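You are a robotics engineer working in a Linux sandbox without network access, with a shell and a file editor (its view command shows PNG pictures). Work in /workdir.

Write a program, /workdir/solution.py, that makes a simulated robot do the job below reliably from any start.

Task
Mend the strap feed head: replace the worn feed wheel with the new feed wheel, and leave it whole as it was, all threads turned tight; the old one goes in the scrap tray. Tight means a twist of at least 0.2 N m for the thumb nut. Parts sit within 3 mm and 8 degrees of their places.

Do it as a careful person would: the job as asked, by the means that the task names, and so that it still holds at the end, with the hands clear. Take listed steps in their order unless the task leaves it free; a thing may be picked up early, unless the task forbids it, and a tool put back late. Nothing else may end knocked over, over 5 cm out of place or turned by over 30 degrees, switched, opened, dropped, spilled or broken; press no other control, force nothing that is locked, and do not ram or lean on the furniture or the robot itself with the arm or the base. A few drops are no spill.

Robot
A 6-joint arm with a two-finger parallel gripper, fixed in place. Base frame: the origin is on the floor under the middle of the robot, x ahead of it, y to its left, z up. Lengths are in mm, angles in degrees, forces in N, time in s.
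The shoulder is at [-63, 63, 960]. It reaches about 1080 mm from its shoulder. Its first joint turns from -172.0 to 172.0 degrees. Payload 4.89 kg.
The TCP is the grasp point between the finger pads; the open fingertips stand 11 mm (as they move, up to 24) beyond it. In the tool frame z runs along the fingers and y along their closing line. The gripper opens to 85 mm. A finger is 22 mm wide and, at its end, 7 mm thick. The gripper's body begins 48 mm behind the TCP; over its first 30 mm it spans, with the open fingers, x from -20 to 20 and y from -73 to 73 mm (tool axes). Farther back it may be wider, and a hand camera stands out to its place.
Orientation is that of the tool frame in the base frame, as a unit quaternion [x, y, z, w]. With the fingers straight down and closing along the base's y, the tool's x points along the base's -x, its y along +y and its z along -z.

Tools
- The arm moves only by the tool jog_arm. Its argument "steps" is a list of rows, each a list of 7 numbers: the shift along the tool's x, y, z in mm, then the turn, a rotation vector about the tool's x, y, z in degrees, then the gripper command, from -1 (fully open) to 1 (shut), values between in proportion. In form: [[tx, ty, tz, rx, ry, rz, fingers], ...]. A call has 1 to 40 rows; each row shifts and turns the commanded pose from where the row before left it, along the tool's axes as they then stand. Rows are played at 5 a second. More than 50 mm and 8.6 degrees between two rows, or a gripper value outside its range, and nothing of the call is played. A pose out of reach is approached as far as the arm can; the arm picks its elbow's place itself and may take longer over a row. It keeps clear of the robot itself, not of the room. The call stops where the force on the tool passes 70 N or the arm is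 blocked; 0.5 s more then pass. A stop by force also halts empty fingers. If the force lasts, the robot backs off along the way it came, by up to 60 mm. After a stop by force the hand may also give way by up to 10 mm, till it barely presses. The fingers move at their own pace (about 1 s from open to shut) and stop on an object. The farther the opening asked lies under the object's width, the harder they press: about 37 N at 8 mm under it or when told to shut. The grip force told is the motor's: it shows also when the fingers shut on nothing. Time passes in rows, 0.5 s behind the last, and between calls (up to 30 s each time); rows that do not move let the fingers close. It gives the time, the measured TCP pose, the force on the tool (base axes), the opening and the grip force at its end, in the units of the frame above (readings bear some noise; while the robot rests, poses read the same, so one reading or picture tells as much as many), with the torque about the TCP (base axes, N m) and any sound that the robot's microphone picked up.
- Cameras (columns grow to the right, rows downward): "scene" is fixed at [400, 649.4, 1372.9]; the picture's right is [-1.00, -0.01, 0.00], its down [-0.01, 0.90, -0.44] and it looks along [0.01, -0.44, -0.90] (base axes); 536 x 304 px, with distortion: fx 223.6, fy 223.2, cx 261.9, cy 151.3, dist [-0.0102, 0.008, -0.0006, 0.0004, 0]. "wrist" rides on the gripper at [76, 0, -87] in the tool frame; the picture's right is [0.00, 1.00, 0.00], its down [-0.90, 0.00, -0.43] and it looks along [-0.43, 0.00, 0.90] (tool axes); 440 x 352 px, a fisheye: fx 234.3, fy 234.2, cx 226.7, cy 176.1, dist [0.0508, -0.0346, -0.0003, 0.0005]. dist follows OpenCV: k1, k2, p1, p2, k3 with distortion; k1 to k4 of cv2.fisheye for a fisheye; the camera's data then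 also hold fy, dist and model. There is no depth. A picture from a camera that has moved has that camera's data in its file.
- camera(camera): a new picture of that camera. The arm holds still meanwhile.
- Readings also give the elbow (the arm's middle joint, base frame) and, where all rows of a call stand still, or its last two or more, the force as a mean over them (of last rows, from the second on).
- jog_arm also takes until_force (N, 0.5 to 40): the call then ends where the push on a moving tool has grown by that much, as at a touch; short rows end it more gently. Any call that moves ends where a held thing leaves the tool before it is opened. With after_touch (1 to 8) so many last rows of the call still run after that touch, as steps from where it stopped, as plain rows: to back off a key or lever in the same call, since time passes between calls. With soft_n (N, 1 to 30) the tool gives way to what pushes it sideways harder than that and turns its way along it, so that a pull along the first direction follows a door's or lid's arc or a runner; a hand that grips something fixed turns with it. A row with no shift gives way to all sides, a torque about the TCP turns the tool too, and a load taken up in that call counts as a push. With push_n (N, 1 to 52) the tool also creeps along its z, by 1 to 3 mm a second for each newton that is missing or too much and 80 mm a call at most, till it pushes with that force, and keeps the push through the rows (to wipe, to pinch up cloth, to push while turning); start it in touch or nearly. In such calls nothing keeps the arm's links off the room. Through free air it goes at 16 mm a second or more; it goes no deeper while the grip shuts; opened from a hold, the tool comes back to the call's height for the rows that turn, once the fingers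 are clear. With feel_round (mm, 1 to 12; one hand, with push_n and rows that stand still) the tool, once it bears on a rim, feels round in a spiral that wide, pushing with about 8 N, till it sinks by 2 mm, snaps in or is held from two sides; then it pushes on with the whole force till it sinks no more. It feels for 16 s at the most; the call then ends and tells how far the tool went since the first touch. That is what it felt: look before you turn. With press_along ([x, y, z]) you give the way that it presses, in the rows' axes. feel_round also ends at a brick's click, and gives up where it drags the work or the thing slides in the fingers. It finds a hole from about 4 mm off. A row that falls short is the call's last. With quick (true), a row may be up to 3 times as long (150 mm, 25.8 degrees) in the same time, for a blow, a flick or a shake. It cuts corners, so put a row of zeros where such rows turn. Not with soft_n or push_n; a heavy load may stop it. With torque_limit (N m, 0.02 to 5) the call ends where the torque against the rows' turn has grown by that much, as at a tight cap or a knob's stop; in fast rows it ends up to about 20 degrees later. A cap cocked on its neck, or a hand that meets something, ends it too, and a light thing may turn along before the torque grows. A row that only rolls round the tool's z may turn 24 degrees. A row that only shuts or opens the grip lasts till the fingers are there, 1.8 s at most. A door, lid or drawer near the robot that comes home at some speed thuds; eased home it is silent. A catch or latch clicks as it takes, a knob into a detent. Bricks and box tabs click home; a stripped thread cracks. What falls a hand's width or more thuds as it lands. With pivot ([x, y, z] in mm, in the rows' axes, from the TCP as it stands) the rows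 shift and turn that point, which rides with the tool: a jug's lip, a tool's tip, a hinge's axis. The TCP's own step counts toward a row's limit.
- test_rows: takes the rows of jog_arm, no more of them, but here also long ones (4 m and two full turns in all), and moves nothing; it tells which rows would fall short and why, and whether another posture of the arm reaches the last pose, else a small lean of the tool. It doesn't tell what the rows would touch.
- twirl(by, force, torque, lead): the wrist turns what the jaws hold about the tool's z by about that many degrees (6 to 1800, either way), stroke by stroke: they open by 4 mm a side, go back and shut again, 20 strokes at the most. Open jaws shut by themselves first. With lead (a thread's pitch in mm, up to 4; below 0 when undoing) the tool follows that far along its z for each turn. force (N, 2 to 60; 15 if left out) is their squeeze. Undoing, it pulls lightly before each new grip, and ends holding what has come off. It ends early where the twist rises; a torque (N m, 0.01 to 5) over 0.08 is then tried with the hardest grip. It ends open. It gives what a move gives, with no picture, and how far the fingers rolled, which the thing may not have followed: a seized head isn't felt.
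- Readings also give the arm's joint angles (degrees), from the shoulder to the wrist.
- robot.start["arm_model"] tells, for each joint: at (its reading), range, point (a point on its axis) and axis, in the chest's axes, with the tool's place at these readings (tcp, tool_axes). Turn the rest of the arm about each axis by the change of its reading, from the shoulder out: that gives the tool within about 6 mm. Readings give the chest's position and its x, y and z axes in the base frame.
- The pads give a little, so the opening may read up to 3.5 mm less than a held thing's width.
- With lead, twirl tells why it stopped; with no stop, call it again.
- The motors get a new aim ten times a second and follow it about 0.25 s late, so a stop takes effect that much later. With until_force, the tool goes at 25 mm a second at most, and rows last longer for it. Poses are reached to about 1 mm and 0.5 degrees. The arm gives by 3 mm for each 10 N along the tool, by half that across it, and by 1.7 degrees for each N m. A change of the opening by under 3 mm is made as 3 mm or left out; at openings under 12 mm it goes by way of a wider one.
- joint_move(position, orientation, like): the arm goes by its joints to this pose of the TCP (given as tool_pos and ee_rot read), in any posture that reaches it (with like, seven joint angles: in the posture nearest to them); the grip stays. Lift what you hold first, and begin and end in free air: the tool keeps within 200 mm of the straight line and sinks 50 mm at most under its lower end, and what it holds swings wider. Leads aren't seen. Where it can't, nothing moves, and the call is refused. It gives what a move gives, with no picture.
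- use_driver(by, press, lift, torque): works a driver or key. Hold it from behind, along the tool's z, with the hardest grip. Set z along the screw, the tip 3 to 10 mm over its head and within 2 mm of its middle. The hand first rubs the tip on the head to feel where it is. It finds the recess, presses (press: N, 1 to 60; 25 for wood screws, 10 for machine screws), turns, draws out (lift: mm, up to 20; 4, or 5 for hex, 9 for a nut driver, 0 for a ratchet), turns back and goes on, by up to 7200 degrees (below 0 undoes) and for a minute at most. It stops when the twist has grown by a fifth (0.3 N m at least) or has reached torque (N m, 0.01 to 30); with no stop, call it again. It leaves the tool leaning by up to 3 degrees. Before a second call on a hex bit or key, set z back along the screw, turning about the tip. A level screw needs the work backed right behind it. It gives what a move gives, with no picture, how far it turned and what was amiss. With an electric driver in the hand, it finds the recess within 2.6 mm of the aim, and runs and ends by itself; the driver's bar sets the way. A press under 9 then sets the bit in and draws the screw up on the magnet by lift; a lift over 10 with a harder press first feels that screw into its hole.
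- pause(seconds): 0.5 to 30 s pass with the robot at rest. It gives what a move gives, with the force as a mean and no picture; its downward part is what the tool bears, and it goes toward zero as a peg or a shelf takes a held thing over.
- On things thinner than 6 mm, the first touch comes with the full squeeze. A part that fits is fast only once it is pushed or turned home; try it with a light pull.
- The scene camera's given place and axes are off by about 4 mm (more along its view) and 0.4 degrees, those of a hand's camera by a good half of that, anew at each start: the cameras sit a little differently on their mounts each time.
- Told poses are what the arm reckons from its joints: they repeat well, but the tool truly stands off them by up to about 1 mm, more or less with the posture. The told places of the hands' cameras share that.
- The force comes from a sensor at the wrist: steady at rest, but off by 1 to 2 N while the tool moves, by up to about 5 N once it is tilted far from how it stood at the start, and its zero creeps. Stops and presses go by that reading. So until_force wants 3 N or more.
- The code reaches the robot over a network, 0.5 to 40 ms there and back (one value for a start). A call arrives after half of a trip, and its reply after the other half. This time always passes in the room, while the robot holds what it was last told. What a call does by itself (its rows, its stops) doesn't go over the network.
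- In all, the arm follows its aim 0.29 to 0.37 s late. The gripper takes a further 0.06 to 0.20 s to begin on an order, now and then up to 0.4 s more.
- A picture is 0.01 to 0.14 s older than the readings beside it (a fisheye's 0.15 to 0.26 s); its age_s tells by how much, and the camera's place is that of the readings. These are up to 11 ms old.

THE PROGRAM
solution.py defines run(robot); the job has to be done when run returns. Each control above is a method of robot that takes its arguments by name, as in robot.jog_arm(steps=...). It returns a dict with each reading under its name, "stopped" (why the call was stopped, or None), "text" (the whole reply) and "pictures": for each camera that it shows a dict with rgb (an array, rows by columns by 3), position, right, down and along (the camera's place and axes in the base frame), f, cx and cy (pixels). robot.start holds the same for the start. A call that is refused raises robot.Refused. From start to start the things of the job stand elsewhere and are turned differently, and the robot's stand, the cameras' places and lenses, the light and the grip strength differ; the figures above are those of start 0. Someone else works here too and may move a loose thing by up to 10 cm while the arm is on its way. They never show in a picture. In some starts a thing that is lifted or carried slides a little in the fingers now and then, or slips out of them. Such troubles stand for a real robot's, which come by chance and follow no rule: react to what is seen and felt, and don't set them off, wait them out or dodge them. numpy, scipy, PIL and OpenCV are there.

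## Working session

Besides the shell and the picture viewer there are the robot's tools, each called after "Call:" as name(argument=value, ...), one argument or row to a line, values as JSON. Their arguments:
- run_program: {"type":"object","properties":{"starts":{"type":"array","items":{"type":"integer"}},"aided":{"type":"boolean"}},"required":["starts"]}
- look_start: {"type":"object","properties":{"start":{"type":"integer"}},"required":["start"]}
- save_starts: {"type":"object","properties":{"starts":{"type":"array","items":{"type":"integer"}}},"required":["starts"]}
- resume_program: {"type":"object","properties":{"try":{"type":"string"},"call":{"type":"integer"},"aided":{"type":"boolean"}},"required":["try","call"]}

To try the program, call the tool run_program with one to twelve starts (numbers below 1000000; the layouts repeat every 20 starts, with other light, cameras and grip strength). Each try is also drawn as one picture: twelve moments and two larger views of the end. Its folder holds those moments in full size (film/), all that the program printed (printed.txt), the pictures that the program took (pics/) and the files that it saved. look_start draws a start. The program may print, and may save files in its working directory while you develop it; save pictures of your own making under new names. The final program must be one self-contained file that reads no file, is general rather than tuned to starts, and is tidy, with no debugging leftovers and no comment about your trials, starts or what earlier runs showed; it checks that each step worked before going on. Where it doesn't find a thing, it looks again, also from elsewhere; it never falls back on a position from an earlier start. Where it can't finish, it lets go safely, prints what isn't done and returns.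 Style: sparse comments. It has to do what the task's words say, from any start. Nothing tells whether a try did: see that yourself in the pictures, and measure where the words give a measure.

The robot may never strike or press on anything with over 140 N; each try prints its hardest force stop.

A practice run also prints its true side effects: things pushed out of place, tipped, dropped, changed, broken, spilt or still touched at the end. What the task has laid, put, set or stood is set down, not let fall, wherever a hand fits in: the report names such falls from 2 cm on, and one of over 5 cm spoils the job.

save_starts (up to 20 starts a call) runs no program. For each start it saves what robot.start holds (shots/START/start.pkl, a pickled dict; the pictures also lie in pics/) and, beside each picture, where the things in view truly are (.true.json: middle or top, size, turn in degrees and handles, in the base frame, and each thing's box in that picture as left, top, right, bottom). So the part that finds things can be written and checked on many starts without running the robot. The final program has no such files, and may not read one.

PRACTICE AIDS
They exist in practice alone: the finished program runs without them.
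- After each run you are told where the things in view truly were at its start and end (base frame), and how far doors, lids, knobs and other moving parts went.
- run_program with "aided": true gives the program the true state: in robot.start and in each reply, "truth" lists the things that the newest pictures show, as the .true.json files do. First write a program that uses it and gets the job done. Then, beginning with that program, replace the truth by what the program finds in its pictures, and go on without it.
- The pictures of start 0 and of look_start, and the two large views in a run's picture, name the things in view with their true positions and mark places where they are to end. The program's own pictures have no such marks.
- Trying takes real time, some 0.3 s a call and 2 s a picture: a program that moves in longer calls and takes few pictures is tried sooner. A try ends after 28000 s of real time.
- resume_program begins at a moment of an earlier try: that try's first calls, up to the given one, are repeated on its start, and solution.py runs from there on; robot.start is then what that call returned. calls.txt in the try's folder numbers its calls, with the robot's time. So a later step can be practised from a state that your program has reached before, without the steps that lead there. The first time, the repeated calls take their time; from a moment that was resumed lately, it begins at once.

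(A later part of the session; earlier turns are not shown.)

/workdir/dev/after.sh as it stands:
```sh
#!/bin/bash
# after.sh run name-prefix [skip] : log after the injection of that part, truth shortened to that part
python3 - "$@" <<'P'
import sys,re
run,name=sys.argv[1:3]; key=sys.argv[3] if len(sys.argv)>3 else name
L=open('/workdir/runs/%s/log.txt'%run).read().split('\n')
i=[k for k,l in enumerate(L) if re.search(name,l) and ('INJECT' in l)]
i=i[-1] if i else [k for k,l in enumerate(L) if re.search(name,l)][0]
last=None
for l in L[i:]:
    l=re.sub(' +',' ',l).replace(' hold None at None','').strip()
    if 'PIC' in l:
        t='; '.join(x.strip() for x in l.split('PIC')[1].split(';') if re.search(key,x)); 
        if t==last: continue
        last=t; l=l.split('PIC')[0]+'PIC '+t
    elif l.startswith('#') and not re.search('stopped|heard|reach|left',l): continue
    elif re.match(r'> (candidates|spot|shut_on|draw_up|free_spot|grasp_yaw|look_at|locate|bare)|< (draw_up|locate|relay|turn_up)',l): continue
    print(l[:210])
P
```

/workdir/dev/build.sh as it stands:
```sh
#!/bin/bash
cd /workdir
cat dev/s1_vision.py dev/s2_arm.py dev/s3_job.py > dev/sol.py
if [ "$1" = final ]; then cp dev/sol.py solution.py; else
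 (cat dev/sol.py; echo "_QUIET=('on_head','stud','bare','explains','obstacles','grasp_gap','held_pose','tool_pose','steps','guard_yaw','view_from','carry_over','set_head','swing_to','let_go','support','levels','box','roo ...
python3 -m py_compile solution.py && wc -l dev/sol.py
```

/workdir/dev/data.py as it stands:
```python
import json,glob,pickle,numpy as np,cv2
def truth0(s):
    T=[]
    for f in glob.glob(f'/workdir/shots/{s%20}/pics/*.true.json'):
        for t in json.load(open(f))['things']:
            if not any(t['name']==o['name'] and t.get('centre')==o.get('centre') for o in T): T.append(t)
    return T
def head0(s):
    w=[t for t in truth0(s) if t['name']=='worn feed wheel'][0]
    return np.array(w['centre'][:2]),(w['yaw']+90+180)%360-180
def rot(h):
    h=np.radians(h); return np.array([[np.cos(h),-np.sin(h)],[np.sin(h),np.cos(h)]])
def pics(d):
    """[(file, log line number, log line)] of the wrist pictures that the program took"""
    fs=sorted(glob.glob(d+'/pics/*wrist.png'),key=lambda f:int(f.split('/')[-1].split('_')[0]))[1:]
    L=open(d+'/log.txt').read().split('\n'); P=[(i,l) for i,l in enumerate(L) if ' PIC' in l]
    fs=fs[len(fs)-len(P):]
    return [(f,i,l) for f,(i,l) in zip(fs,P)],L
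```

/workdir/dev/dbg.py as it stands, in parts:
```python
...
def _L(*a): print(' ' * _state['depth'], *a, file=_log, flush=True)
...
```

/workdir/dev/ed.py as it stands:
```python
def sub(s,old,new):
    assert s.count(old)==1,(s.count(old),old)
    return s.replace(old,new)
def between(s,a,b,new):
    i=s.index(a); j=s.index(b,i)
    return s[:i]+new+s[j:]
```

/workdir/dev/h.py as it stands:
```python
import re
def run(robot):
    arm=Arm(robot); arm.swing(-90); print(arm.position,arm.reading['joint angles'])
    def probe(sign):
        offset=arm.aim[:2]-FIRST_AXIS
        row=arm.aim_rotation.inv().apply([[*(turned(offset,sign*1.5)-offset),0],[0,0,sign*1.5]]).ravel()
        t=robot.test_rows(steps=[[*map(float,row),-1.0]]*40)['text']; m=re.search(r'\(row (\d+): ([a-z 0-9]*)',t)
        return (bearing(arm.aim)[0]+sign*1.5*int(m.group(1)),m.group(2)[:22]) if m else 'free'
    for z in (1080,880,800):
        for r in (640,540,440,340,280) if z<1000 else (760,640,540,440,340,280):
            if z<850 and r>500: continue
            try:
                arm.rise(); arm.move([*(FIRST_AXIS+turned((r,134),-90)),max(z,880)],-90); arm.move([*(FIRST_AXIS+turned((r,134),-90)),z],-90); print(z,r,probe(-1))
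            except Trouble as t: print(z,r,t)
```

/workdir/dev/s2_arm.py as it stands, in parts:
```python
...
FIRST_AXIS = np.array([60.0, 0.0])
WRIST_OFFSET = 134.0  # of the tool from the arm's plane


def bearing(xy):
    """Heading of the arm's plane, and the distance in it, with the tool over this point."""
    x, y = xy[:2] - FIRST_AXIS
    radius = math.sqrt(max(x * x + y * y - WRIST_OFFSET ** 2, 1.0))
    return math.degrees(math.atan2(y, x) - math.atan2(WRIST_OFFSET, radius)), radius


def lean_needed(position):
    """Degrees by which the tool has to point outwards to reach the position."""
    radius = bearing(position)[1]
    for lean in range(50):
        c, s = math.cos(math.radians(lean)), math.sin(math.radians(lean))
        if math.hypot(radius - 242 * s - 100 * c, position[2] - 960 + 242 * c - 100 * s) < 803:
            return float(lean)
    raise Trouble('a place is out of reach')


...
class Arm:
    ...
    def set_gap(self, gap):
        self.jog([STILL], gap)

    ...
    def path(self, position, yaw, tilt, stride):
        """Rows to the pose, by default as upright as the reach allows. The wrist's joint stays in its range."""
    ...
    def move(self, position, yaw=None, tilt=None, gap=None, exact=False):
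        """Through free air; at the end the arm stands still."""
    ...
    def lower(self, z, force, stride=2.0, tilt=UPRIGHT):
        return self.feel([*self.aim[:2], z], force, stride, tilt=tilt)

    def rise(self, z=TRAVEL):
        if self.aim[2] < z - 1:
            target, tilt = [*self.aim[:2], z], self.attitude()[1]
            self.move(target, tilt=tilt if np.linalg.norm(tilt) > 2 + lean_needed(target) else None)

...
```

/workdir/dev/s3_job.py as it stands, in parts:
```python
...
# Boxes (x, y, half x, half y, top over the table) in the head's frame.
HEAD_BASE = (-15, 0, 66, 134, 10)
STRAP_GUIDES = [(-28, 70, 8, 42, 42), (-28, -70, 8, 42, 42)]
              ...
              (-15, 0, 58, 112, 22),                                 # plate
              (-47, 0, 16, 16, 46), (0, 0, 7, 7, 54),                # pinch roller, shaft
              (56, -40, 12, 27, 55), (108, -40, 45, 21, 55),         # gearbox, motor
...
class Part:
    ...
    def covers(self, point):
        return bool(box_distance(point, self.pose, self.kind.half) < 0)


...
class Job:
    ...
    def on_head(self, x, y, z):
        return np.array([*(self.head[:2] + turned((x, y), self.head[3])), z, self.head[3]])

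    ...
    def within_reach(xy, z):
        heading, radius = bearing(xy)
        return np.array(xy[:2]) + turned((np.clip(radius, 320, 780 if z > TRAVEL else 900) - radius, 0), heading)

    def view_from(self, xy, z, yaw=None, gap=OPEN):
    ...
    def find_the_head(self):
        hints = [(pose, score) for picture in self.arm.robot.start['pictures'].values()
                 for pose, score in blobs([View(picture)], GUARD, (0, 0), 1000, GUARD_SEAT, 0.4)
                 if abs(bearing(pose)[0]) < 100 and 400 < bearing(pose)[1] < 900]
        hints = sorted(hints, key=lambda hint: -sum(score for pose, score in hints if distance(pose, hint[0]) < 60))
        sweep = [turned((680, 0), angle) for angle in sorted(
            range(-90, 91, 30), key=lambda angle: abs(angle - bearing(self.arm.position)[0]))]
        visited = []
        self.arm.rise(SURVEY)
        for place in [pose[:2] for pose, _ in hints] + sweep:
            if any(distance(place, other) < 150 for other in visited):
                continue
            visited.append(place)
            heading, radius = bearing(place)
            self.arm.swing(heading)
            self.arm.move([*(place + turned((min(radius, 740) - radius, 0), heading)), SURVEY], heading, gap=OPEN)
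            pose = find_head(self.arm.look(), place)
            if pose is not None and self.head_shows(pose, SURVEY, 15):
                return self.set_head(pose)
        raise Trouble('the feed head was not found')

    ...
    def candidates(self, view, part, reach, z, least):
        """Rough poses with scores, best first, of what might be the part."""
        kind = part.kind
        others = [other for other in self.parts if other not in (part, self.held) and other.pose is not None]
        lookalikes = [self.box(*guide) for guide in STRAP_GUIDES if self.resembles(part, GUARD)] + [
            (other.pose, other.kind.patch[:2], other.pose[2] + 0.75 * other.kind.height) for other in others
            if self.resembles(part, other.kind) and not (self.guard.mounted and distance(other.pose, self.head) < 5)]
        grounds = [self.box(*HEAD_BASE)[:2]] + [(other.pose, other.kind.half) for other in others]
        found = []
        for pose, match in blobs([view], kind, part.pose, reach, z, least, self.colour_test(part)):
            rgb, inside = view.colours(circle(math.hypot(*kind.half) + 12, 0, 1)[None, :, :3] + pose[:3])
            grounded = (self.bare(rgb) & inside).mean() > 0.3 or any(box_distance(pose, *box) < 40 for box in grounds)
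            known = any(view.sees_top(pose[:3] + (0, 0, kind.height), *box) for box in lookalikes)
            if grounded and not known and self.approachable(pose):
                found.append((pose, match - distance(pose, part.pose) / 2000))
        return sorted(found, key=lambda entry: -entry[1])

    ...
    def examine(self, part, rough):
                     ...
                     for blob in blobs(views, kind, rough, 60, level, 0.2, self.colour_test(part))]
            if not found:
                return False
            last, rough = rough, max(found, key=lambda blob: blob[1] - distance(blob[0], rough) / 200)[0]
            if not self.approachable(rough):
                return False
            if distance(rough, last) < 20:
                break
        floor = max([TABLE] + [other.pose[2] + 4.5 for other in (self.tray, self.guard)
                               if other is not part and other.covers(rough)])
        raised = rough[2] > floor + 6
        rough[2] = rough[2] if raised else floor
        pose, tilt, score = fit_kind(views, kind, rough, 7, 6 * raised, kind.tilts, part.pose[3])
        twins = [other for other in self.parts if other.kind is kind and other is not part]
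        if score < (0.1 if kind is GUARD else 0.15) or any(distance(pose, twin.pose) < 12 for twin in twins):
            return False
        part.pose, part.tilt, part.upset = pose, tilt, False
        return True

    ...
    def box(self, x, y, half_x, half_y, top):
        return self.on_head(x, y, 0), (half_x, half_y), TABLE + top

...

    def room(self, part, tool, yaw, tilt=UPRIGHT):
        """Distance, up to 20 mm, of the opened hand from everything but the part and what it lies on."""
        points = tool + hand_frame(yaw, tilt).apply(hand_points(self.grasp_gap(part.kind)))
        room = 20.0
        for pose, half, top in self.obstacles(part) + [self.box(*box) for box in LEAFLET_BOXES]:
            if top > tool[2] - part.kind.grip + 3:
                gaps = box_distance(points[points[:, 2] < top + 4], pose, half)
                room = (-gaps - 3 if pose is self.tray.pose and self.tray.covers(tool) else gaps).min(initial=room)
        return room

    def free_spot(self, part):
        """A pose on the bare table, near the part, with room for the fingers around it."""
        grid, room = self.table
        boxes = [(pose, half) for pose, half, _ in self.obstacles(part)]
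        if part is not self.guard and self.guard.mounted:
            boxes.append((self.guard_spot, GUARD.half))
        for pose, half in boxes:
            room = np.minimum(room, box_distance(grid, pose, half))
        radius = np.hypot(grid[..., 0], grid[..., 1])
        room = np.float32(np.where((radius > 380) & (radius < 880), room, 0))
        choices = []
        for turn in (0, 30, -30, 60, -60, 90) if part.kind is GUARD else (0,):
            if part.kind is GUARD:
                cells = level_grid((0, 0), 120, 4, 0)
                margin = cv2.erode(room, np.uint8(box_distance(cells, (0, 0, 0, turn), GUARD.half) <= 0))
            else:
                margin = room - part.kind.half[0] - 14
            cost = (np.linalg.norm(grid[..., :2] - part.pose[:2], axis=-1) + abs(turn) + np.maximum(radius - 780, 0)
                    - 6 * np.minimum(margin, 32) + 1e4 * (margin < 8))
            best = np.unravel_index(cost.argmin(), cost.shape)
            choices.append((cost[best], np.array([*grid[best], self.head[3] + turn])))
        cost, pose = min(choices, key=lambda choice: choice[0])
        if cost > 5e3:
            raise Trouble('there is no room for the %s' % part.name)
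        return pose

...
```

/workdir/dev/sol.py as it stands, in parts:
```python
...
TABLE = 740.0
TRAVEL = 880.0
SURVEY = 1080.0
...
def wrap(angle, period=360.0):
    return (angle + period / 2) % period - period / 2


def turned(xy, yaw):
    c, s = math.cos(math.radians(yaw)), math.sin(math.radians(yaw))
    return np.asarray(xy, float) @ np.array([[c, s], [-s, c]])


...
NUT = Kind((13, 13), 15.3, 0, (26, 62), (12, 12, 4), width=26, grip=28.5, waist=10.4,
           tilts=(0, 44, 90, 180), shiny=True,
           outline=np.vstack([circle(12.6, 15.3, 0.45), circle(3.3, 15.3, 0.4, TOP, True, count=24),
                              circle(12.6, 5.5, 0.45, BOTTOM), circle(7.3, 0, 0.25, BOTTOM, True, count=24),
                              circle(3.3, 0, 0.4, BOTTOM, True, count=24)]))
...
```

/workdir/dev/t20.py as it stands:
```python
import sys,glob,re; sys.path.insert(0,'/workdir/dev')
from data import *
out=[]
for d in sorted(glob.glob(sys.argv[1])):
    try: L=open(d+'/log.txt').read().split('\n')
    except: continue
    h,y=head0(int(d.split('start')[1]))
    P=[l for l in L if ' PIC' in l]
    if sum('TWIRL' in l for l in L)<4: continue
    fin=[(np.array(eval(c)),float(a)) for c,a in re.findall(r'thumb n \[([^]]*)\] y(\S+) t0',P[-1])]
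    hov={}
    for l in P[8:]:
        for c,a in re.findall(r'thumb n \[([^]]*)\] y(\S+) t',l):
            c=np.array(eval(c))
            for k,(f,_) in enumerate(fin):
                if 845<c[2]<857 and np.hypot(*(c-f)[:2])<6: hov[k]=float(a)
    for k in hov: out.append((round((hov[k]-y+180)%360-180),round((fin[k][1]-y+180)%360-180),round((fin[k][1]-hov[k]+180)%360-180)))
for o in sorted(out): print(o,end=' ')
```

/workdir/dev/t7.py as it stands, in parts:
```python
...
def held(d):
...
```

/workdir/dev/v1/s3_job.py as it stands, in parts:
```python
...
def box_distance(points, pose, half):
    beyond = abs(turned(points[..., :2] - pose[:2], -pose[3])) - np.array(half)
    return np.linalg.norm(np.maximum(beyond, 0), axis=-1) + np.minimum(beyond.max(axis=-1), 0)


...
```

```bash
cd /workdir; mkdir -p dev/v4; cp dev/s[123]_*.py dev/v4/; cat > dev/p5.py <<'EOF'
import sys; sys.path.insert(0,'/workdir/dev')
from ed import *
s=open('/workdir/dev/s2_arm.py').read()
s=sub(s,"WRIST_OFFSET = 134.0  # of the tool from the arm's plane\n","WRIST_OFFSET = 134.0  # of the tool from the arm's plane\nSWING = 105.0         # farther round, the arm may meet its stand\n")
s=sub(s,"def lean_needed(position):","def point_at(heading, radius):\n    return FIRST_AXIS + turned((radius, WRIST_OFFSET), heading)\n\n\ndef lean_needed(position):")
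s=sub(s,'''    x, y = xy[:2] - FIRST_AXIS
    radius = math.sqrt(max(x * x + y * y - WRIST_OFFSET ** 2, 1.0))
    return math.degrees(math.atan2(y, x) - math.atan2(WRIST_OFFSET, radius)), radius
''','''    x, y = np.moveaxis(xy[..., :2] - FIRST_AXIS, -1, 0)
    radius = np.sqrt(np.maximum(x * x + y * y - WRIST_OFFSET ** 2, 1.0))
    return np.degrees(np.arctan2(y, x) - np.arctan2(WRIST_OFFSET, radius)), radius
''')
open('/workdir/dev/s2_arm.py','w').write(s)

s=open('/workdir/dev/s3_job.py').read()
s=between(s,"HEAD_BASE = ","              (-47, 0, 16, 16, 46)",'''FLANGE, PLATE = (-15, 0, 65, 137, 4), (-14, 0, 58, 107, 22)
STRAP_GUIDES = [(-29, 68, 9, 40, 42), (-29, -68, 9, 40, 42)]
HEAD_BOXES = [FLANGE, PLATE, *STRAP_GUIDES,
''')
s=sub(s,"self.box(*HEAD_BASE)","self.box(*FLANGE)")
s=sub(s,'''        return np.array(xy[:2]) + turned((np.clip(radius, 320, 780 if z > TRAVEL else 900) - radius, 0), heading)
''','''        return point_at(np.clip(heading, -SWING, SWING), np.clip(radius, 320, 780 if z > TRAVEL else 900))
''')
s=sub(s,'''        sweep = [turned((680, 0), angle) for angle in sorted(
            range(-90, 91, 30), key=lambda angle: abs(angle - bearing(self.arm.position)[0]))]
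''','''        sweep = [point_at(heading, 640) for heading in sorted(
            range(-90, 91, 30), key=lambda heading: abs(heading - bearing(self.arm.position)[0]))]
''')
s=sub(s,"[*(place + turned((min(radius, 740) - radius, 0), heading)), SURVEY]","[*point_at(heading, min(radius, 740)), SURVEY]")
s=sub(s,'''        floor = max([TABLE] + [other.pose[2] + 4.5 for other in (self.tray, self.guard)
                               if other is not part and other.covers(rough)])
''','''        floor = self.floor_under(part, rough)
''')
s=sub(s,'''    def room(self, part, tool''','''    def floor_under(self, part, point):
        tops = [other.pose[2] + 4.5 for other in (self.tray, self.guard) if other is not part and other.covers(point)]
        tops += [top for pose, half, top in (self.box(*FLANGE), self.box(*PLATE)) if box_distance(point, pose, half) < 0]
        return max([TABLE] + [top for top in tops if top < point[2] + 10])

    def room(self, part, tool''')
s=sub(s,'''        room = np.float32(np.where((radius > 380) & (radius < 880), room, 0))
''','''        swing = abs(bearing(grid)[0])
        room = np.float32(np.where((radius > 380) & (radius < 880), room, 0))
        remote = np.maximum(radius - 780, 0) + 10 * np.maximum(swing - SWING + 12, 0) + 1e4 * (swing > SWING)
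''')
s=sub(s,'''abs(turn) + np.maximum(radius - 780, 0)
''','''abs(turn) + remote
''')
open('/workdir/dev/s3_job.py','w').write(s)
EOF
python3 dev/p5.py; sed -i "s/'faded')/'faded','floor_under')/" dev/build.sh; dev/build.sh; awk 'length>120{print FILENAME": "FNR}' dev/s[123]_*.py; grep -n "bearing(" dev/s[23]_*.py | wc -l; grep -n "bearing(" dev/s[23]_*.py; cat dev/dbg.py
```

```text
1336 dev/sol.py
dev/s3_job.py: 314
22
dev/s2_arm.py:15:def bearing(xy):
dev/s2_arm.py:28:    radius = bearing(position)[1]
dev/s2_arm.py:132:        heading = bearing(position)[0]
dev/s2_arm.py:160:        angle = heading - bearing(self.aim)[0]
dev/s3_job.py:94:        heading, radius = bearing(xy)
dev/s3_job.py:100:        self.arm.move([*self.within_reach(xy, z), z], bearing(xy)[0] if yaw is None else yaw,
dev/s3_job.py:107:                 if abs(bearing(pose)[0]) < 100 and 400 < bearing(pose)[1] < 900]
dev/s3_job.py:110:            range(-90, 91, 30), key=lambda heading: abs(heading - bearing(self.arm.position)[0]))]
dev/s3_job.py:117:            heading, radius = bearing(place)
dev/s3_job.py:216:        return 260 < bearing(pose)[1] < 1050 and box_distance(pose, *self.box(*LEAFLET_BOXES[0])[:2]) > 5
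dev/s3_job.py:248:            heading, top = bearing(rough)[0], self.highest_near(part, rough)
dev/s3_job.py:336:        swing = abs(bearing(grid)[0])
dev/s3_job.py:358:        heading = bearing(pose)[0]
dev/s3_job.py:479:        heading, radius = bearing(part.pose)
dev/s3_job.py:509:        tool, yaw, tilt = max((grip.leaving(spot, bearing(spot)[0] + side) for side in (90, -90)),
dev/s3_job.py:540:            self.hover(spot, spot[3] - self.hold[3] if part.kind is GUARD else bearing(spot)[0])
dev/s3_job.py:589:        self.arm.move([*nut.pose[:2], z + NUT.grip], bearing(nut.pose)[0] - spin)
dev/s3_job.py:595:        self.grip_mounted(nut, bearing(nut.pose)[0] - 165, NUT.width + 14)
dev/s3_job.py:609:        yaw, heading = self.head[3], bearing(self.head)[0]
dev/s3_job.py:620:        beyond = self.tray.pose[:2] + turned((75, 0), bearing(self.tray.pose)[0])
dev/s3_job.py:626:            floor, heading = self.tray.pose + (0, 0, TRAY_FLOOR, 0), bearing(self.tray.pose)[0]
dev/s3_job.py:735:            if not self.line_up(seat, 20, bearing(seat)[0] + 165):


# ---- development logging
import json as _json, traceback as _tb, pickle as _pk
np.set_printoptions(suppress=True, linewidth=220, precision=2)
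_log = open('log.txt', 'w'); _state = {'n': 0, 'depth': 0}
def _L(*a): print(' ' * _state['depth'], *a, file=_log, flush=True)
def _fmt(v):
    if isinstance(v, Part): return '<%s %s t%d%s>' % (v.name, v.pose, v.tilt, ' upset' * bool(v.upset))
    if isinstance(v, View): return '<view>'
    if isinstance(v, Grip): return '<grip y%.0f l%.0f t%.0f a%.0f>' % (v.yaw, v.lean, v.turn, v.aside)
    if callable(v): return '<f>'
    if isinstance(v, list): return ' '.join(_fmt(x) for x in v[:4])
    if isinstance(v, tuple): return '(' + ' '.join(_fmt(x) for x in v) + ')'
    if isinstance(v, float): return '%.2f' % v
    return str(v)
def _trace(cls, name):
    f = getattr(cls, name); static = isinstance(cls.__dict__[name], staticmethod)
    def g(*a, **k):
        _L('>', name, *[_fmt(v) for v in (a if static else a[1:])]); _state['depth'] += 1
        try: r = f(*a, **k)
        finally: _state['depth'] -= 1
        _L('<', name, _fmt(r), *([] if static else ['hold', a[0].hold if a[0].held else None, 'at', a[0].held_pose() if a[0].held else None])); return r
    setattr(cls, name, staticmethod(g) if static else g)
for _n in list(Job.__dict__):
    if callable(getattr(Job, _n)) and not _n.startswith('_') and _n not in _QUIET: _trace(Job, _n)
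_fit_kind = fit_kind; _state['ex'] = []
def fit_kind(views, kind, rough, slack, depth, tilts, last_yaw):
    r = _fit_kind(views, kind, rough, slack, depth, tilts, last_yaw); _L('fit_kind', len(views), _fmt(r))
    if len(views) > 1:
        _state['ex'].append(([(v.picture, v.position, v.axes) for v in views], kind.grip, rough, depth, _state.get('truth'), _state['n'])); _pk.dump(_state['ex'], open('ex.pkl', 'wb'))
    return r
class _Spy:
    def __init__(s, r): s.r = r; s.start = r.start; s.Refused = r.Refused
    def jog_arm(s, **k):
        _state['n'] += 1; r = s.r.jog_arm(**k); st = np.array(k['steps'])
        extra = [x for x in r['text'].split('\n') if x.split(':')[0] not in ('time_s','tool_pos','ee_rot','ft_force','moment','finger_gap','grasp_force','joint angles','elbow','chest position','chest axes',"joints allow a turn about the tool's z of",'mean force','truth') and not x.startswith('stopped')]
        _L('#%d t%.0f' % (_state['n'], r['time_s']), 'n%d dz%.1f rz%.0f' % (len(st), st[:, 2].sum(), st[:, 5].sum()), {a: b for a, b in k.items() if a != 'steps'} or '', 'p', r['tool_pos'], 'F', r['ft_force'], 'Mz', r['moment'][2], 'gap', r['finger_gap'], round(r['grasp_force']), 'j', round(r['joint angles'][-1]), (r['stopped'] or '')[:70], [x[:150] for x in extra] or '')
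        return r
    def twirl(s, **k):
        _state['n'] += 1; r = s.r.twirl(**k)
        _L('#%d t%.0f TWIRL' % (_state['n'], r['time_s']), k, [x for x in r['text'].split('\n') if x.split(':')[0] in ('fingers rolled','strokes','stopped','heard','tool_pos')]); return r
    def camera(s, **k):
        _state['n'] += 1; r = s.r.camera(**k); _state['truth'] = r.get('truth')
        _L('#%d PIC' % _state['n'], '; '.join('%s %s y%s t%s' % (t['name'][:7], t.get('centre') or t.get('top'), t.get('yaw'), t.get('tilt')) for t in r.get('truth') or []))
        return r
_run = run
_init = Job.__init__
def _init2(self, robot): _init(self, robot); _state['job'] = self
Job.__init__ = _init2
def run(robot):
    try: _run(_Spy(robot))
    except Exception: print(_tb.format_exc()[-900:])
    j = _state['job']; _L('END head', j.head, 'cam', j.arm.camera_error); _pk.dump((j.head, j.arm.camera_error), open('cal.pkl', 'wb')); print('t', j.arm.reading['time_s'], 'calls', _state['n'])
```

```bash
cd /workdir; cat > dev/p6.py <<'EOF'
import sys; sys.path.insert(0,'/workdir/dev')
from ed import *
s=open('/workdir/dev/s2_arm.py').read()
s=sub(s,"np.moveaxis(xy[..., :2] - FIRST_AXIS, -1, 0)","np.moveaxis(np.asarray(xy)[..., :2] - FIRST_AXIS, -1, 0)")
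open('/workdir/dev/s2_arm.py','w').write(s)
s=open('/workdir/dev/s3_job.py').read()
s=between(s,"    def floor_under(","    def room(self",'''    def floor_under(self, part, point):
        boxes = [(other.pose, other.kind.half, other.pose[2] + 4.5) for other in (self.tray, self.guard)
                 if other is not part] + [self.box(*FLANGE), self.box(*PLATE)]
        return max([TABLE] + [top for pose, half, top in boxes if box_distance(point, pose, half) < 0])

''')
open('/workdir/dev/s3_job.py','w').write(s)
EOF
python3 dev/p6.py; dev/build.sh; awk 'length>120{print FILENAME": "FNR}' dev/s[123]_*.py; ls runs | tail -30; ls runs/034_start106; cat runs/034_start106/printed.txt; tail -40 runs/034_start106/calls.txt | cut -c1-160
```

```text
1336 dev/sol.py
030_start5
030_start6
030_start8
031_start8
032_start8
033_start80
033_start81
033_start82
033_start83
033_start84
033_start85
033_start86
033_start87
033_start88
033_start89
034_start100
034_start101
034_start102
034_start103
034_start104
034_start105
034_start106
034_start107
034_start108
034_start109
035_start109
036_start103
036_start109
037_start109
038_start109
calls.txt
film
film.png
pics
printed.txt
solution.py
The thumb nut has got away; looking for it.
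Stopped: there is no room for the fingers round the thumb nut. Not done: screw the first thumb nut tight; screw the second thumb nut tight; check the closed head.
203 376.9 s jog_arm
204 378.4 s jog_arm
205 378.4 s camera
206 380.3 s jog_arm
207 382.0 s jog_arm
208 384.1 s jog_arm
209 385.1 s jog_arm
210 385.1 s camera
211 386.4 s jog_arm
212 391.1 s jog_arm
213 392.4 s jog_arm
214 393.7 s jog_arm
215 396.1 s jog_arm
216 396.2 s camera
217 397.3 s jog_arm
218 398.6 s jog_arm
219 399.6 s jog_arm
220 400.7 s jog_arm
221 401.6 s jog_arm
222 401.6 s camera
223 402.7 s jog_arm
224 403.8 s jog_arm
225 406.3 s jog_arm
226 407.7 s jog_arm
227 407.8 s camera
228 409.5 s jog_arm
229 411.1 s jog_arm
230 414.1 s jog_arm
231 415.8 s jog_arm
232 418.5 s jog_arm
233 418.5 s camera
234 420.7 s jog_arm
235 422.2 s jog_arm
236 423.3 s jog_arm
237 423.3 s camera
238 425.4 s jog_arm
239 425.4 s camera
240 427.5 s jog_arm
241 427.5 s camera
242 432.8 s jog_arm
```

```bash
cd /workdir; cat > dev/inj2.py <<'EOF'

_carry=Job.carry_over
def _carry2(self,pose,yaw):
    st=_state
    if 'rng' not in st: st['rng']=np.random.default_rng(int(self.arm.robot.start['pictures']['wrist']['rgb'].sum())+_SEED); st['done']=set()
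    key=(id(self.held),self.wheel.mounted); R=st['rng']
    if key not in st['done'] and self.held.kind is NUT:
        st['done'].add(key)
        if R.random()<_PN:
            arm=self.arm
            side=np.sign(turned((arm.aim[:2] if not self.wheel.mounted else pose[:2])-self.head[:2],-self.head[3])[1])
            x,y=R.uniform(-48,18),side*R.uniform(122,127)
            xy=self.on_head(x,y,0)[:2]; h=bearing(xy)[0]
            arm.rise(); arm.move([*xy,TRAVEL],h+wrap(self.head[3]+90-h,180)); arm.lower(TABLE+10,4,4)
            _L('INJECT',self.held.name,np.r_[x,y,arm.aim[2]])
            w=arm.held_width; arm.held_width=None; arm.set_gap(w+8); arm.rise(); arm.held_width=w; arm.set_gap(0)
    _carry(self,pose,yaw)
Job.carry_over=_carry2
EOF
(echo "_SEED=1; _PN=0.6"; cat dev/inj2.py) > dev/h.py; dev/build.sh dev/h.py
```

```text
1336 dev/sol.py
```

Call:
run_program(
  starts=[109,106,3,12],
  aided=true,
)

```text
start 109: the program ran to its end; ended at 825 s after 411 calls; force stops 0; side effects: none; picture: runs/039_start109/film.png
truly, at the start (base frame, mm): feed wheel middle [653.0, -472.0, 750.0], turned 149.0 degrees; guard middle [300.0, -615.0, 816.0], turned 180.0 degrees; shaft cap middle [300.0, -629.0, 791.0], turned 180.0 degrees; thumb nut middle [382.0, -629.0, 817.0], turned 180.0 degrees; thumb nut middle [218.0, -629.0, 817.0], turned 180.0 degrees; worn feed wheel middle [300.0, -629.0, 773.0], turned 180.0 degrees; scrap tray top [16.0, -575.0, 744.0], turned -155.0 degrees
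truly, at the end (base frame, mm): feed wheel middle [300.0, -629.0, 773.0], turned 117.0 degrees; guard middle [300.0, -616.0, 816.0], turned 180.0 degrees; thumb nut middle [382.0, -629.0, 817.0], turned 109.0 degrees; thumb nut middle [218.0, -629.0, 817.0], turned 26.0 degrees; worn feed wheel middle [17.0, -575.0, 754.0], turned -156.0 degrees; scrap tray top [16.0, -575.0, 744.0], turned -155.0 degrees; scrap tray middle [16.0, -575.0, 757.0], turned -155.0 degrees; leaflet middle [184.0, -879.0, 873.0], turned 165.0 degrees
The thumb nut has got away; looking for it.
The thumb nut has got away; looking for it.
The feed wheel is replaced and the head is closed.
t 824.9 calls 411

start 106: the program ran to its end; ended at 1141 s after 612 calls; force stops 0; side effects: none; picture: runs/039_start106/film.png
truly, at the start (base frame, mm): feed wheel middle [867.0, -150.0, 750.0], turned -155.0 degrees; guard middle [682.0, -400.0, 816.0], turned -135.0 degrees; shaft cap middle [692.0, -409.0, 791.0], turned -135.0 degrees; thumb nut middle [750.0, -351.0, 817.0], turned -135.0 degrees; thumb nut middle [634.0, -467.0, 817.0], turned -135.0 degrees; worn feed wheel middle [692.0, -409.0, 773.0], turned -135.0 degrees; scrap tray top [446.0, -518.0, 744.0], turned -115.0 degrees; scrap tray middle [446.0, -518.0, 757.0], turned -115.0 degrees
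truly, at the end (base frame, mm): feed wheel middle [692.0, -410.0, 773.0], turned 167.0 degrees; guard middle [683.0, -400.0, 816.0], turned -135.0 degrees; shaft cap middle [692.0, -409.0, 791.0], turned -121.0 degrees; thumb nut middle [750.0, -351.0, 817.0], turned -19.0 degrees; thumb nut middle [634.0, -467.0, 817.0], turned -82.0 degrees; worn feed wheel middle [446.0, -519.0, 754.0], turned -115.0 degrees; scrap tray top [446.0, -518.0, 744.0], turned -115.0 degrees; leaflet middle [954.0, -561.0, 873.0], turned -140.0 degrees; scrap tray middle [446.0, -518.0, 757.0], turned -115.0 degrees
The thumb nut has got away; looking for it.
The thumb nut has got away; looking for it.
The thumb nut has got away; looking for it.
The thumb nut has got away; looking for it.
The worn feed wheel has got away; looking for it.
The thumb nut has got away; looking for it.
The thumb nut has got away; looking for it.
The thumb nut has got away; looking for it.
The feed wheel is replaced and the head is closed.
t 1141.0 calls 612

start 3: the program ran to its end; ended at 956 s after 482 calls; force stops 0; side effects: none; picture: runs/039_start3/film.png
truly, at the start (base frame, mm): feed wheel middle [458.0, 351.0, 750.0], turned 122.0 degrees; guard middle [615.0, 150.0, 816.0], turned -90.0 degrees; shaft cap middle [629.0, 150.0, 791.0], turned -90.0 degrees; thumb nut middle [629.0, 232.0, 817.0], turned -90.0 degrees; thumb nut middle [629.0, 68.0, 817.0], turned -90.0 degrees; worn feed wheel middle [629.0, 150.0, 773.0], turned -90.0 degrees; scrap tray top [636.0, -105.0, 744.0], turned -81.0 degrees; scrap tray middle [636.0, -105.0, 757.0], turned -81.0 degrees; leaflet middle [932.0, 111.0, 873.0], turned -101.0 degrees
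truly, at the end (base frame, mm): feed wheel middle [629.0, 150.0, 773.0], turned 85.0 degrees; guard middle [616.0, 150.0, 816.0], turned -90.0 degrees; thumb nut middle [629.0, 232.0, 817.0], turned 120.0 degrees; thumb nut middle [629.0, 68.0, 817.0], turned 35.0 degrees; worn feed wheel middle [636.0, -105.0, 754.0], turned -81.0 degrees; scrap tray top [636.0, -105.0, 744.0], turned -81.0 degrees; scrap tray middle [636.0, -105.0, 757.0], turned -81.0 degrees
The thumb nut has got away; looking for it.
The thumb nut has got away; looking for it.
The thumb nut has got away; looking for it.
The feed wheel is replaced and the head is closed.
t 956.0 calls 482

start 12: the program ran to its end; ended at 793 s after 382 calls; force stops 0; side effects: none; picture: runs/039_start12/film.png
truly, at the start (base frame, mm): feed wheel middle [688.0, 427.0, 750.0], turned 105.0 degrees; guard middle [615.0, 250.0, 816.0], turned -90.0 degrees; shaft cap middle [629.0, 250.0, 791.0], turned -90.0 degrees; thumb nut middle [629.0, 332.0, 817.0], turned -90.0 degrees; thumb nut middle [629.0, 168.0, 817.0], turned -90.0 degrees; worn feed wheel middle [629.0, 250.0, 773.0], turned -90.0 degrees; scrap tray top [602.0, -56.0, 744.0], turned -88.0 degrees; scrap tray middle [602.0, -56.0, 757.0], turned -88.0 degrees
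truly, at the end (base frame, mm): feed wheel middle [629.0, 250.0, 773.0], turned -152.0 degrees; guard middle [615.0, 250.0, 816.0], turned -90.0 degrees; shaft cap middle [629.0, 250.0, 791.0], turned -90.0 degrees; thumb nut middle [629.0, 332.0, 817.0], turned -72.0 degrees; thumb nut middle [629.0, 168.0, 817.0], turned 28.0 degrees; worn feed wheel middle [602.0, -57.0, 754.0], turned -89.0 degrees; scrap tray top [602.0, -56.0, 744.0], turned -88.0 degrees; scrap tray middle [602.0, -56.0, 757.0], turned -88.0 degrees
The thumb nut has got away; looking for it.
The feed wheel is replaced and the head is closed.
t 793.2 calls 382
```

```bash
cd /workdir; cat dev/short.sh; for r in runs/039*; do echo == $r; grep -E "INJECT|< examine|> relay |< relay |> grip_upright|< grip_upright|fit_kind 3" $r/log.txt | cut -c1-170 | grep -A5 INJECT | head -40; done; python3 dev/summ.py 'runs/039*'; python3 dev/t20.py 'runs/039*'
```

```text
#!/bin/bash
/workdir/dev/after.sh "$1" "$2" "${3:-$2}" 2>/dev/null | grep -vE '^(< candidates|> (reach_down|relay_grip|examine|back_on)|< (back_on|grasp_yaw))' | cut -c1-170 | head -n ${4:-16}
== runs/039_start106
    INJECT thumb nut [-33.65 125.98 773.65]
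     fit_kind 3 ([ 756.82 -296.12  744.      0.  ] 0 0.45)
    < examine True hold None at None
   > relay <thumb nut [ 756.82 -296.12  744.      0.  ] t0> <grip y-133 l0 t0 a7>
     fit_kind 3 ([ 756.77 -296.25  744.      0.  ] 0 0.46)
    < examine True hold None at None
--
    INJECT thumb nut [  -4.18 -126.77  773.65]
     fit_kind 3 ([ 600.1  -496.12  744.      0.  ] 0 0.56)
    < examine True hold None at None
   > grip_upright <thumb nut [ 600.1  -496.12  744.      0.  ] t0> 231.90
   < grip_upright False hold None at None
   > relay <thumb nut [ 600.3  -496.33  744.      0.  ] t0> <grip y47 l0 t0 a7>
--
    INJECT thumb nut [ -9.85 122.63 772.32]
     fit_kind 3 ([ 771.84 -315.66  744.      0.  ] 0 0.35)
    < examine True hold None at None
   > relay <thumb nut [ 771.84 -315.66  744.      0.  ] t0> <grip y41 l0 t0 a-7>
   < relay True hold None at None
   > grip_upright <thumb nut [ 754.46 -199.09  740.      0.  ] t0> -26.69
--
    INJECT thumb nut [ -11.09 -124.73  772.05]
     fit_kind 3 ([ 596.54 -489.84  744.      0.  ] 0 0.52)
    < examine True hold None at None
   > grip_upright <thumb nut [ 596.54 -489.84  744.      0.  ] t0> 231.98
   < grip_upright False hold None at None
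   > relay <thumb nut [ 596.53 -489.82  744.      0.  ] t0> <grip y47 l0 t0 a7>
== runs/039_start109
    INJECT thumb nut [-41.15 126.33 773.21]
     fit_kind 3 ([ 426.4  -588.32  744.      0.  ] 0 0.48)
    < examine True hold None at None
   > grip_upright <thumb nut [ 426.4  -588.32  744.      0.  ] t0> 185.77
   < grip_upright True hold [  0.12   0.   -28.5  174.21] at [ 426.18 -588.61  744.2     0.06]
   > grip_upright <new feed wheel [ 652.29 -471.53  740.     -2.5 ] t0> 297.50
--
    INJECT thumb nut [   0.3  -123.3   771.84]
     fit_kind 3 ([ 177.03 -629.17  744.      0.  ] 0 0.43)
    < examine True hold None at None
   > relay <thumb nut [ 177.03 -629.17  744.      0.  ] t0> <grip y-177 l0 t0 a-7>
   < relay True hold None at None
   > grip_upright <thumb nut [ 135.84 -494.1   740.      0.  ] t0> -96.82
== runs/039_start12
    INJECT thumb nut [-44.2  123.35 774.19]
     fit_kind 3 ([585.25 373.   744.     0.  ] 0 0.55)
    < examine True hold None at None
   > relay <thumb nut [585.25 373.   744.     0.  ] t0> <grip y103 l0 t0 a-7>
   < relay True hold None at None
   > grip_upright <thumb nut [585.42 448.96 740.     0.  ] t0> 29.33
== runs/039_start3
    INJECT thumb nut [-10.5  125.05 774.26]
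     fit_kind 3 ([619.15 275.65 744.     0.  ] 0 0.54)
    < examine True hold None at None
   > grip_upright <thumb nut [619.15 275.65 744.     0.  ] t0> 88.83
   < grip_upright False hold None at None
   > relay <thumb nut [619.15 275.45 744.     0.  ] t0> <grip y-91 l0 t0 a7>
--
    INJECT thumb nut [ -36.02 -123.79  773.82]
     fit_kind 3 ([592.45  26.68 744.     0.  ] 0 0.46)
    < examine True hold None at None
   > relay <thumb nut [592.45  26.68 744.     0.  ] t0> <grip y88 l0 t0 a7>
   < relay True hold None at None
   > grip_upright <thumb nut [499.52 -22.65 740.     0.  ] t0> -20.68
--
    INJECT thumb nut [ -30.75 -123.7   773.17]
     fit_kind 3 ([598.82  27.42 744.     0.  ] 0 0.37)
    < examine True hold None at None
   > relay <thumb nut [598.82  27.42 744.     0.  ] t0> <grip y-96 l0 t0 a-7>
   < relay True hold None at None
   > grip_upright <thumb nut [500.53 -22.25 740.     0.  ] t0> -20.58
106 g39 |th u6 DROP[-33 125 773] exT0:0.45 relay SLIP@878 exT0:0.46 relay |th u7 DROP[ -4 -126 773] exT0:0.56 nogrip relay SLIP@879 exT0:0.56 nogrip relay |gu |sh |wo SLIP@823 exT0:0.29 seated |ne |sh |gu |th DROP[ -9 122 772] exT0:0.35 relay SLIP@880 exT0:0.49 7s T19 T0 |th DROP[ -11 -124 772] exT0:0.52 nogrip relay feel 7s T8 T60! 1s T19 T0
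109 g50 |th u7 DROP[-41 126 773] exT0:0.48 |th u7 |gu |sh |wo |ne |sh feel |gu |th 7s T5 T60! 1s T9 T0 |th DROP[ 0 -123 771] exT0:0.43 relay feel 7s T45 T0
12 g38 |th u7 DROP[-44 123 774] exT0:0.55 relay |th u7 |gu |sh |wo |ne |sh |gu |th feel 8s T7 T0 |th feel 7s T50 T60! 1s T46 T0
3 g46 |th u7 DROP[-10 125 774] exT0:0.54 nogrip relay |th u7 DROP[ -36 -123 773] exT0:0.46 relay |gu |sh |wo |ne |sh feel |gu |th 7s T18 T60! 1s T27 T60! 1s T0 T0 |th DROP[ -30 -123 773] exT0:0.37 relay 7s T61 T27
(-127, -161, -34) (-43, -72, -29) (-5, -37, -32) (55, 26, -29) (61, 28, -33) (68, 35, -33) (148, 116, -32) (151, 120, -31) 
```

```bash
cd /workdir; (echo "_SEED=7; _P={'thum':0.5,'shaf':0.25,'guar':0.15,'worn':0.2,'new ':0.15}; _F=(-0.3,0.5)"; cat dev/inj.py) > dev/h.py; dev/build.sh dev/h.py
```

```text
1336 dev/sol.py
```

Call:
run_program(
  starts=[9,1,4,7,15,18],
  aided=true,
)

```text
start 9: the program ran to its end; ended at 343 s after 160 calls; force stops 0; side effects: none; picture: runs/040_start9/film.png
truly, at the start (base frame, mm): feed wheel middle [653.0, -472.0, 750.0], turned 149.0 degrees; guard middle [300.0, -615.0, 816.0], turned 180.0 degrees; shaft cap middle [300.0, -629.0, 791.0], turned 180.0 degrees; thumb nut middle [382.0, -629.0, 817.0], turned -180.0 degrees; thumb nut middle [218.0, -629.0, 817.0], turned -180.0 degrees; worn feed wheel middle [300.0, -629.0, 773.0], turned -180.0 degrees; scrap tray top [16.0, -575.0, 744.0], turned -155.0 degrees
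truly, at the end (base frame, mm): feed wheel middle [653.0, -472.0, 750.0], turned 149.0 degrees; guard middle [300.0, -613.0, 814.0], turned 180.0 degrees; shaft cap middle [300.0, -629.0, 791.0], turned 180.0 degrees; thumb nut middle [496.0, -603.0, 748.0], turned 173.0 degrees; thumb nut middle [139.0, -474.0, 753.0], turned -98.0 degrees; worn feed wheel middle [300.0, -629.0, 773.0], turned -180.0 degrees; scrap tray top [16.0, -575.0, 744.0], turned -155.0 degrees; scrap tray middle [16.0, -575.0, 757.0], turned -155.0 degrees; leaflet middle [184.0, -879.0, 873.0], turned 165.0 degrees
The thumb nut has got away; looking for it.
Stopped: the arm was stopped on its way: out of reach. Not done: undo the second thumb nut; take the guard off; pull the shaft cap off; put the worn wheel in the tray; fit the new wheel; press the shaft cap on; put the guard on; screw the first thumb nut tight; screw the second thumb nut tight; check the closed head.
t 342.7 calls 160

start 1: the program ran to its end; ended at 318 s after 163 calls; force stops 0; side effects: feed nut1 on the floor; picture: runs/040_start1/film.png
truly, at the start (base frame, mm): feed wheel middle [618.0, 654.0, 750.0], turned -19.0 degrees; guard middle [615.0, 350.0, 816.0], turned -90.0 degrees; shaft cap middle [629.0, 350.0, 791.0], turned -90.0 degrees; thumb nut middle [629.0, 432.0, 817.0], turned -90.0 degrees; thumb nut middle [629.0, 268.0, 817.0], turned -90.0 degrees; worn feed wheel middle [629.0, 350.0, 773.0], turned -90.0 degrees; scrap tray top [570.0, 81.0, 744.0], turned -85.0 degrees; scrap tray middle [570.0, 81.0, 757.0], turned -85.0 degrees
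truly, at the end (base frame, mm): feed wheel middle [618.0, 654.0, 750.0], turned -19.0 degrees; guard middle [613.0, 350.0, 814.0], turned -90.0 degrees; shaft cap middle [629.0, 350.0, 791.0], turned -90.0 degrees; thumb nut middle [559.0, 546.0, 748.0], turned -96.0 degrees; worn feed wheel middle [629.0, 350.0, 773.0], turned -90.0 degrees; scrap tray top [570.0, 81.0, 744.0], turned -85.0 degrees; scrap tray middle [570.0, 81.0, 757.0], turned -85.0 degrees; leaflet middle [936.0, 236.0, 873.0], turned -88.0 degrees
The thumb nut has got away; looking for it.
Stopped: the thumb nut was not found. Not done: undo the second thumb nut; take the guard off; pull the shaft cap off; put the worn wheel in the tray; fit the new wheel; press the shaft cap on; put the guard on; screw the first thumb nut tight; screw the second thumb nut tight; check the closed head.
t 318.5 calls 163

start 4: the program ran to its end; ended at 1082 s after 544 calls; force stops 0; side effects: none; picture: runs/040_start4/film.png
truly, at the start (base frame, mm): feed wheel middle [718.0, 459.0, 750.0], turned -155.0 degrees; guard middle [615.0, 150.0, 816.0], turned -90.0 degrees; shaft cap middle [629.0, 150.0, 791.0], turned -90.0 degrees; thumb nut middle [629.0, 232.0, 817.0], turned -90.0 degrees; thumb nut middle [629.0, 68.0, 817.0], turned -90.0 degrees; worn feed wheel middle [629.0, 150.0, 773.0], turned -90.0 degrees; scrap tray top [539.0, -91.0, 744.0], turned -124.0 degrees
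truly, at the end (base frame, mm): feed wheel middle [629.0, 150.0, 773.0], turned 151.0 degrees; guard middle [616.0, 150.0, 816.0], turned -90.0 degrees; thumb nut middle [629.0, 232.0, 817.0], turned -175.0 degrees; thumb nut middle [629.0, 68.0, 817.0], turned -9.0 degrees; worn feed wheel middle [536.0, -93.0, 754.0], turned -124.0 degrees; scrap tray top [538.0, -94.0, 744.0], turned -125.0 degrees; scrap tray middle [538.0, -94.0, 757.0], turned -125.0 degrees
The thumb nut has got away; looking for it.
The thumb nut has got away; looking for it.
The thumb nut has got away; looking for it.
The thumb nut has got away; looking for it.
The thumb nut has got away; looking for it.
The feed wheel is replaced and the head is closed.
t 1082.3 calls 544

start 7: the program ran to its end; ended at 1066 s after 554 calls; force stops 0; side effects: none; picture: runs/040_start7/film.png
truly, at the start (base frame, mm): feed wheel middle [669.0, -47.0, 750.0], turned -47.0 degrees; guard middle [647.0, -364.0, 816.0], turned -135.0 degrees; thumb nut middle [715.0, -316.0, 817.0], turned -135.0 degrees; thumb nut middle [599.0, -432.0, 817.0], turned -135.0 degrees; worn feed wheel middle [657.0, -374.0, 773.0], turned -135.0 degrees; scrap tray top [379.0, -474.0, 744.0], turned -126.0 degrees; scrap tray middle [379.0, -474.0, 757.0], turned -126.0 degrees
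truly, at the end (base frame, mm): feed wheel middle [657.0, -374.0, 773.0], turned -78.0 degrees; guard middle [647.0, -365.0, 816.0], turned -135.0 degrees; thumb nut middle [715.0, -316.0, 817.0], turned 13.0 degrees; thumb nut middle [599.0, -432.0, 817.0], turned 164.0 degrees; worn feed wheel middle [378.0, -476.0, 754.0], turned -126.0 degrees; scrap tray top [379.0, -474.0, 744.0], turned -126.0 degrees; scrap tray middle [379.0, -474.0, 757.0], turned -126.0 degrees; leaflet middle [785.0, -605.0, 873.0], turned -142.0 degrees
The thumb nut has got away; looking for it.
The thumb nut has got away; looking for it.
The thumb nut has got away; looking for it.
The thumb nut has got away; looking for it.
The new feed wheel has got away; looking for it.
The feed wheel is replaced and the head is closed.
t 1065.8 calls 554

start 15: the program ran to its end; ended at 491 s after 277 calls; force stops 0; side effects: none; picture: runs/040_start15/film.png
truly, at the start (base frame, mm): feed wheel middle [623.0, 441.0, 750.0], turned 114.0 degrees; guard middle [615.0, 250.0, 816.0], turned -90.0 degrees; shaft cap middle [629.0, 250.0, 791.0], turned -90.0 degrees; thumb nut middle [629.0, 332.0, 817.0], turned -90.0 degrees; thumb nut middle [629.0, 168.0, 817.0], turned -90.0 degrees; worn feed wheel middle [629.0, 250.0, 773.0], turned -90.0 degrees; scrap tray top [630.0, -25.0, 744.0], turned -60.0 degrees; scrap tray middle [630.0, -25.0, 757.0], turned -60.0 degrees
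truly, at the end (base frame, mm): feed wheel middle [623.0, 441.0, 750.0], turned 114.0 degrees; guard middle [467.0, 249.0, 752.0], turned -90.0 degrees; shaft cap middle [454.0, 409.0, 748.0], turned -58.0 degrees; thumb nut middle [521.0, 440.0, 748.0], turned -70.0 degrees; thumb nut middle [509.0, 69.0, 748.0], turned -116.0 degrees; worn feed wheel middle [626.0, 216.0, 788.0], turned -103.0 degrees; scrap tray top [630.0, -25.0, 744.0], turned -60.0 degrees; leaflet middle [915.0, 266.0, 873.0], turned -102.0 degrees; scrap tray middle [630.0, -25.0, 757.0], turned -60.0 degrees
The thumb nut has got away; looking for it.
The worn feed wheel has got away; looking for it.
Stopped: the worn feed wheel was not found. Not done: put the worn wheel in the tray; fit the new wheel; press the shaft cap on; put the guard on; screw the first thumb nut tight; screw the second thumb nut tight; check the closed head.
t 491.2 calls 277

start 18: the program ran to its end; ended at 791 s after 388 calls; force stops 0; side effects: none; picture: runs/040_start18/film.png
truly, at the start (base frame, mm): feed wheel middle [494.0, 463.0, 750.0], turned -78.0 degrees; guard middle [615.0, 300.0, 816.0], turned -90.0 degrees; thumb nut middle [629.0, 382.0, 817.0], turned -90.0 degrees; thumb nut middle [629.0, 218.0, 817.0], turned -90.0 degrees; worn feed wheel middle [629.0, 300.0, 773.0], turned -90.0 degrees; scrap tray top [566.0, -5.0, 744.0], turned -100.0 degrees; scrap tray middle [566.0, -5.0, 757.0], turned -100.0 degrees
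truly, at the end (base frame, mm): feed wheel middle [629.0, 300.0, 773.0], turned -92.0 degrees; guard middle [616.0, 300.0, 816.0], turned -90.0 degrees; thumb nut middle [629.0, 382.0, 817.0], turned -167.0 degrees; thumb nut middle [629.0, 218.0, 817.0], turned -32.0 degrees; worn feed wheel middle [566.0, -5.0, 754.0], turned -100.0 degrees; scrap tray top [566.0, -5.0, 744.0], turned -100.0 degrees; scrap tray middle [566.0, -5.0, 757.0], turned -100.0 degrees
The shaft cap has got away; looking for it.
The thumb nut has got away; looking for it.
The feed wheel is replaced and the head is closed.
t 790.8 calls 388
```

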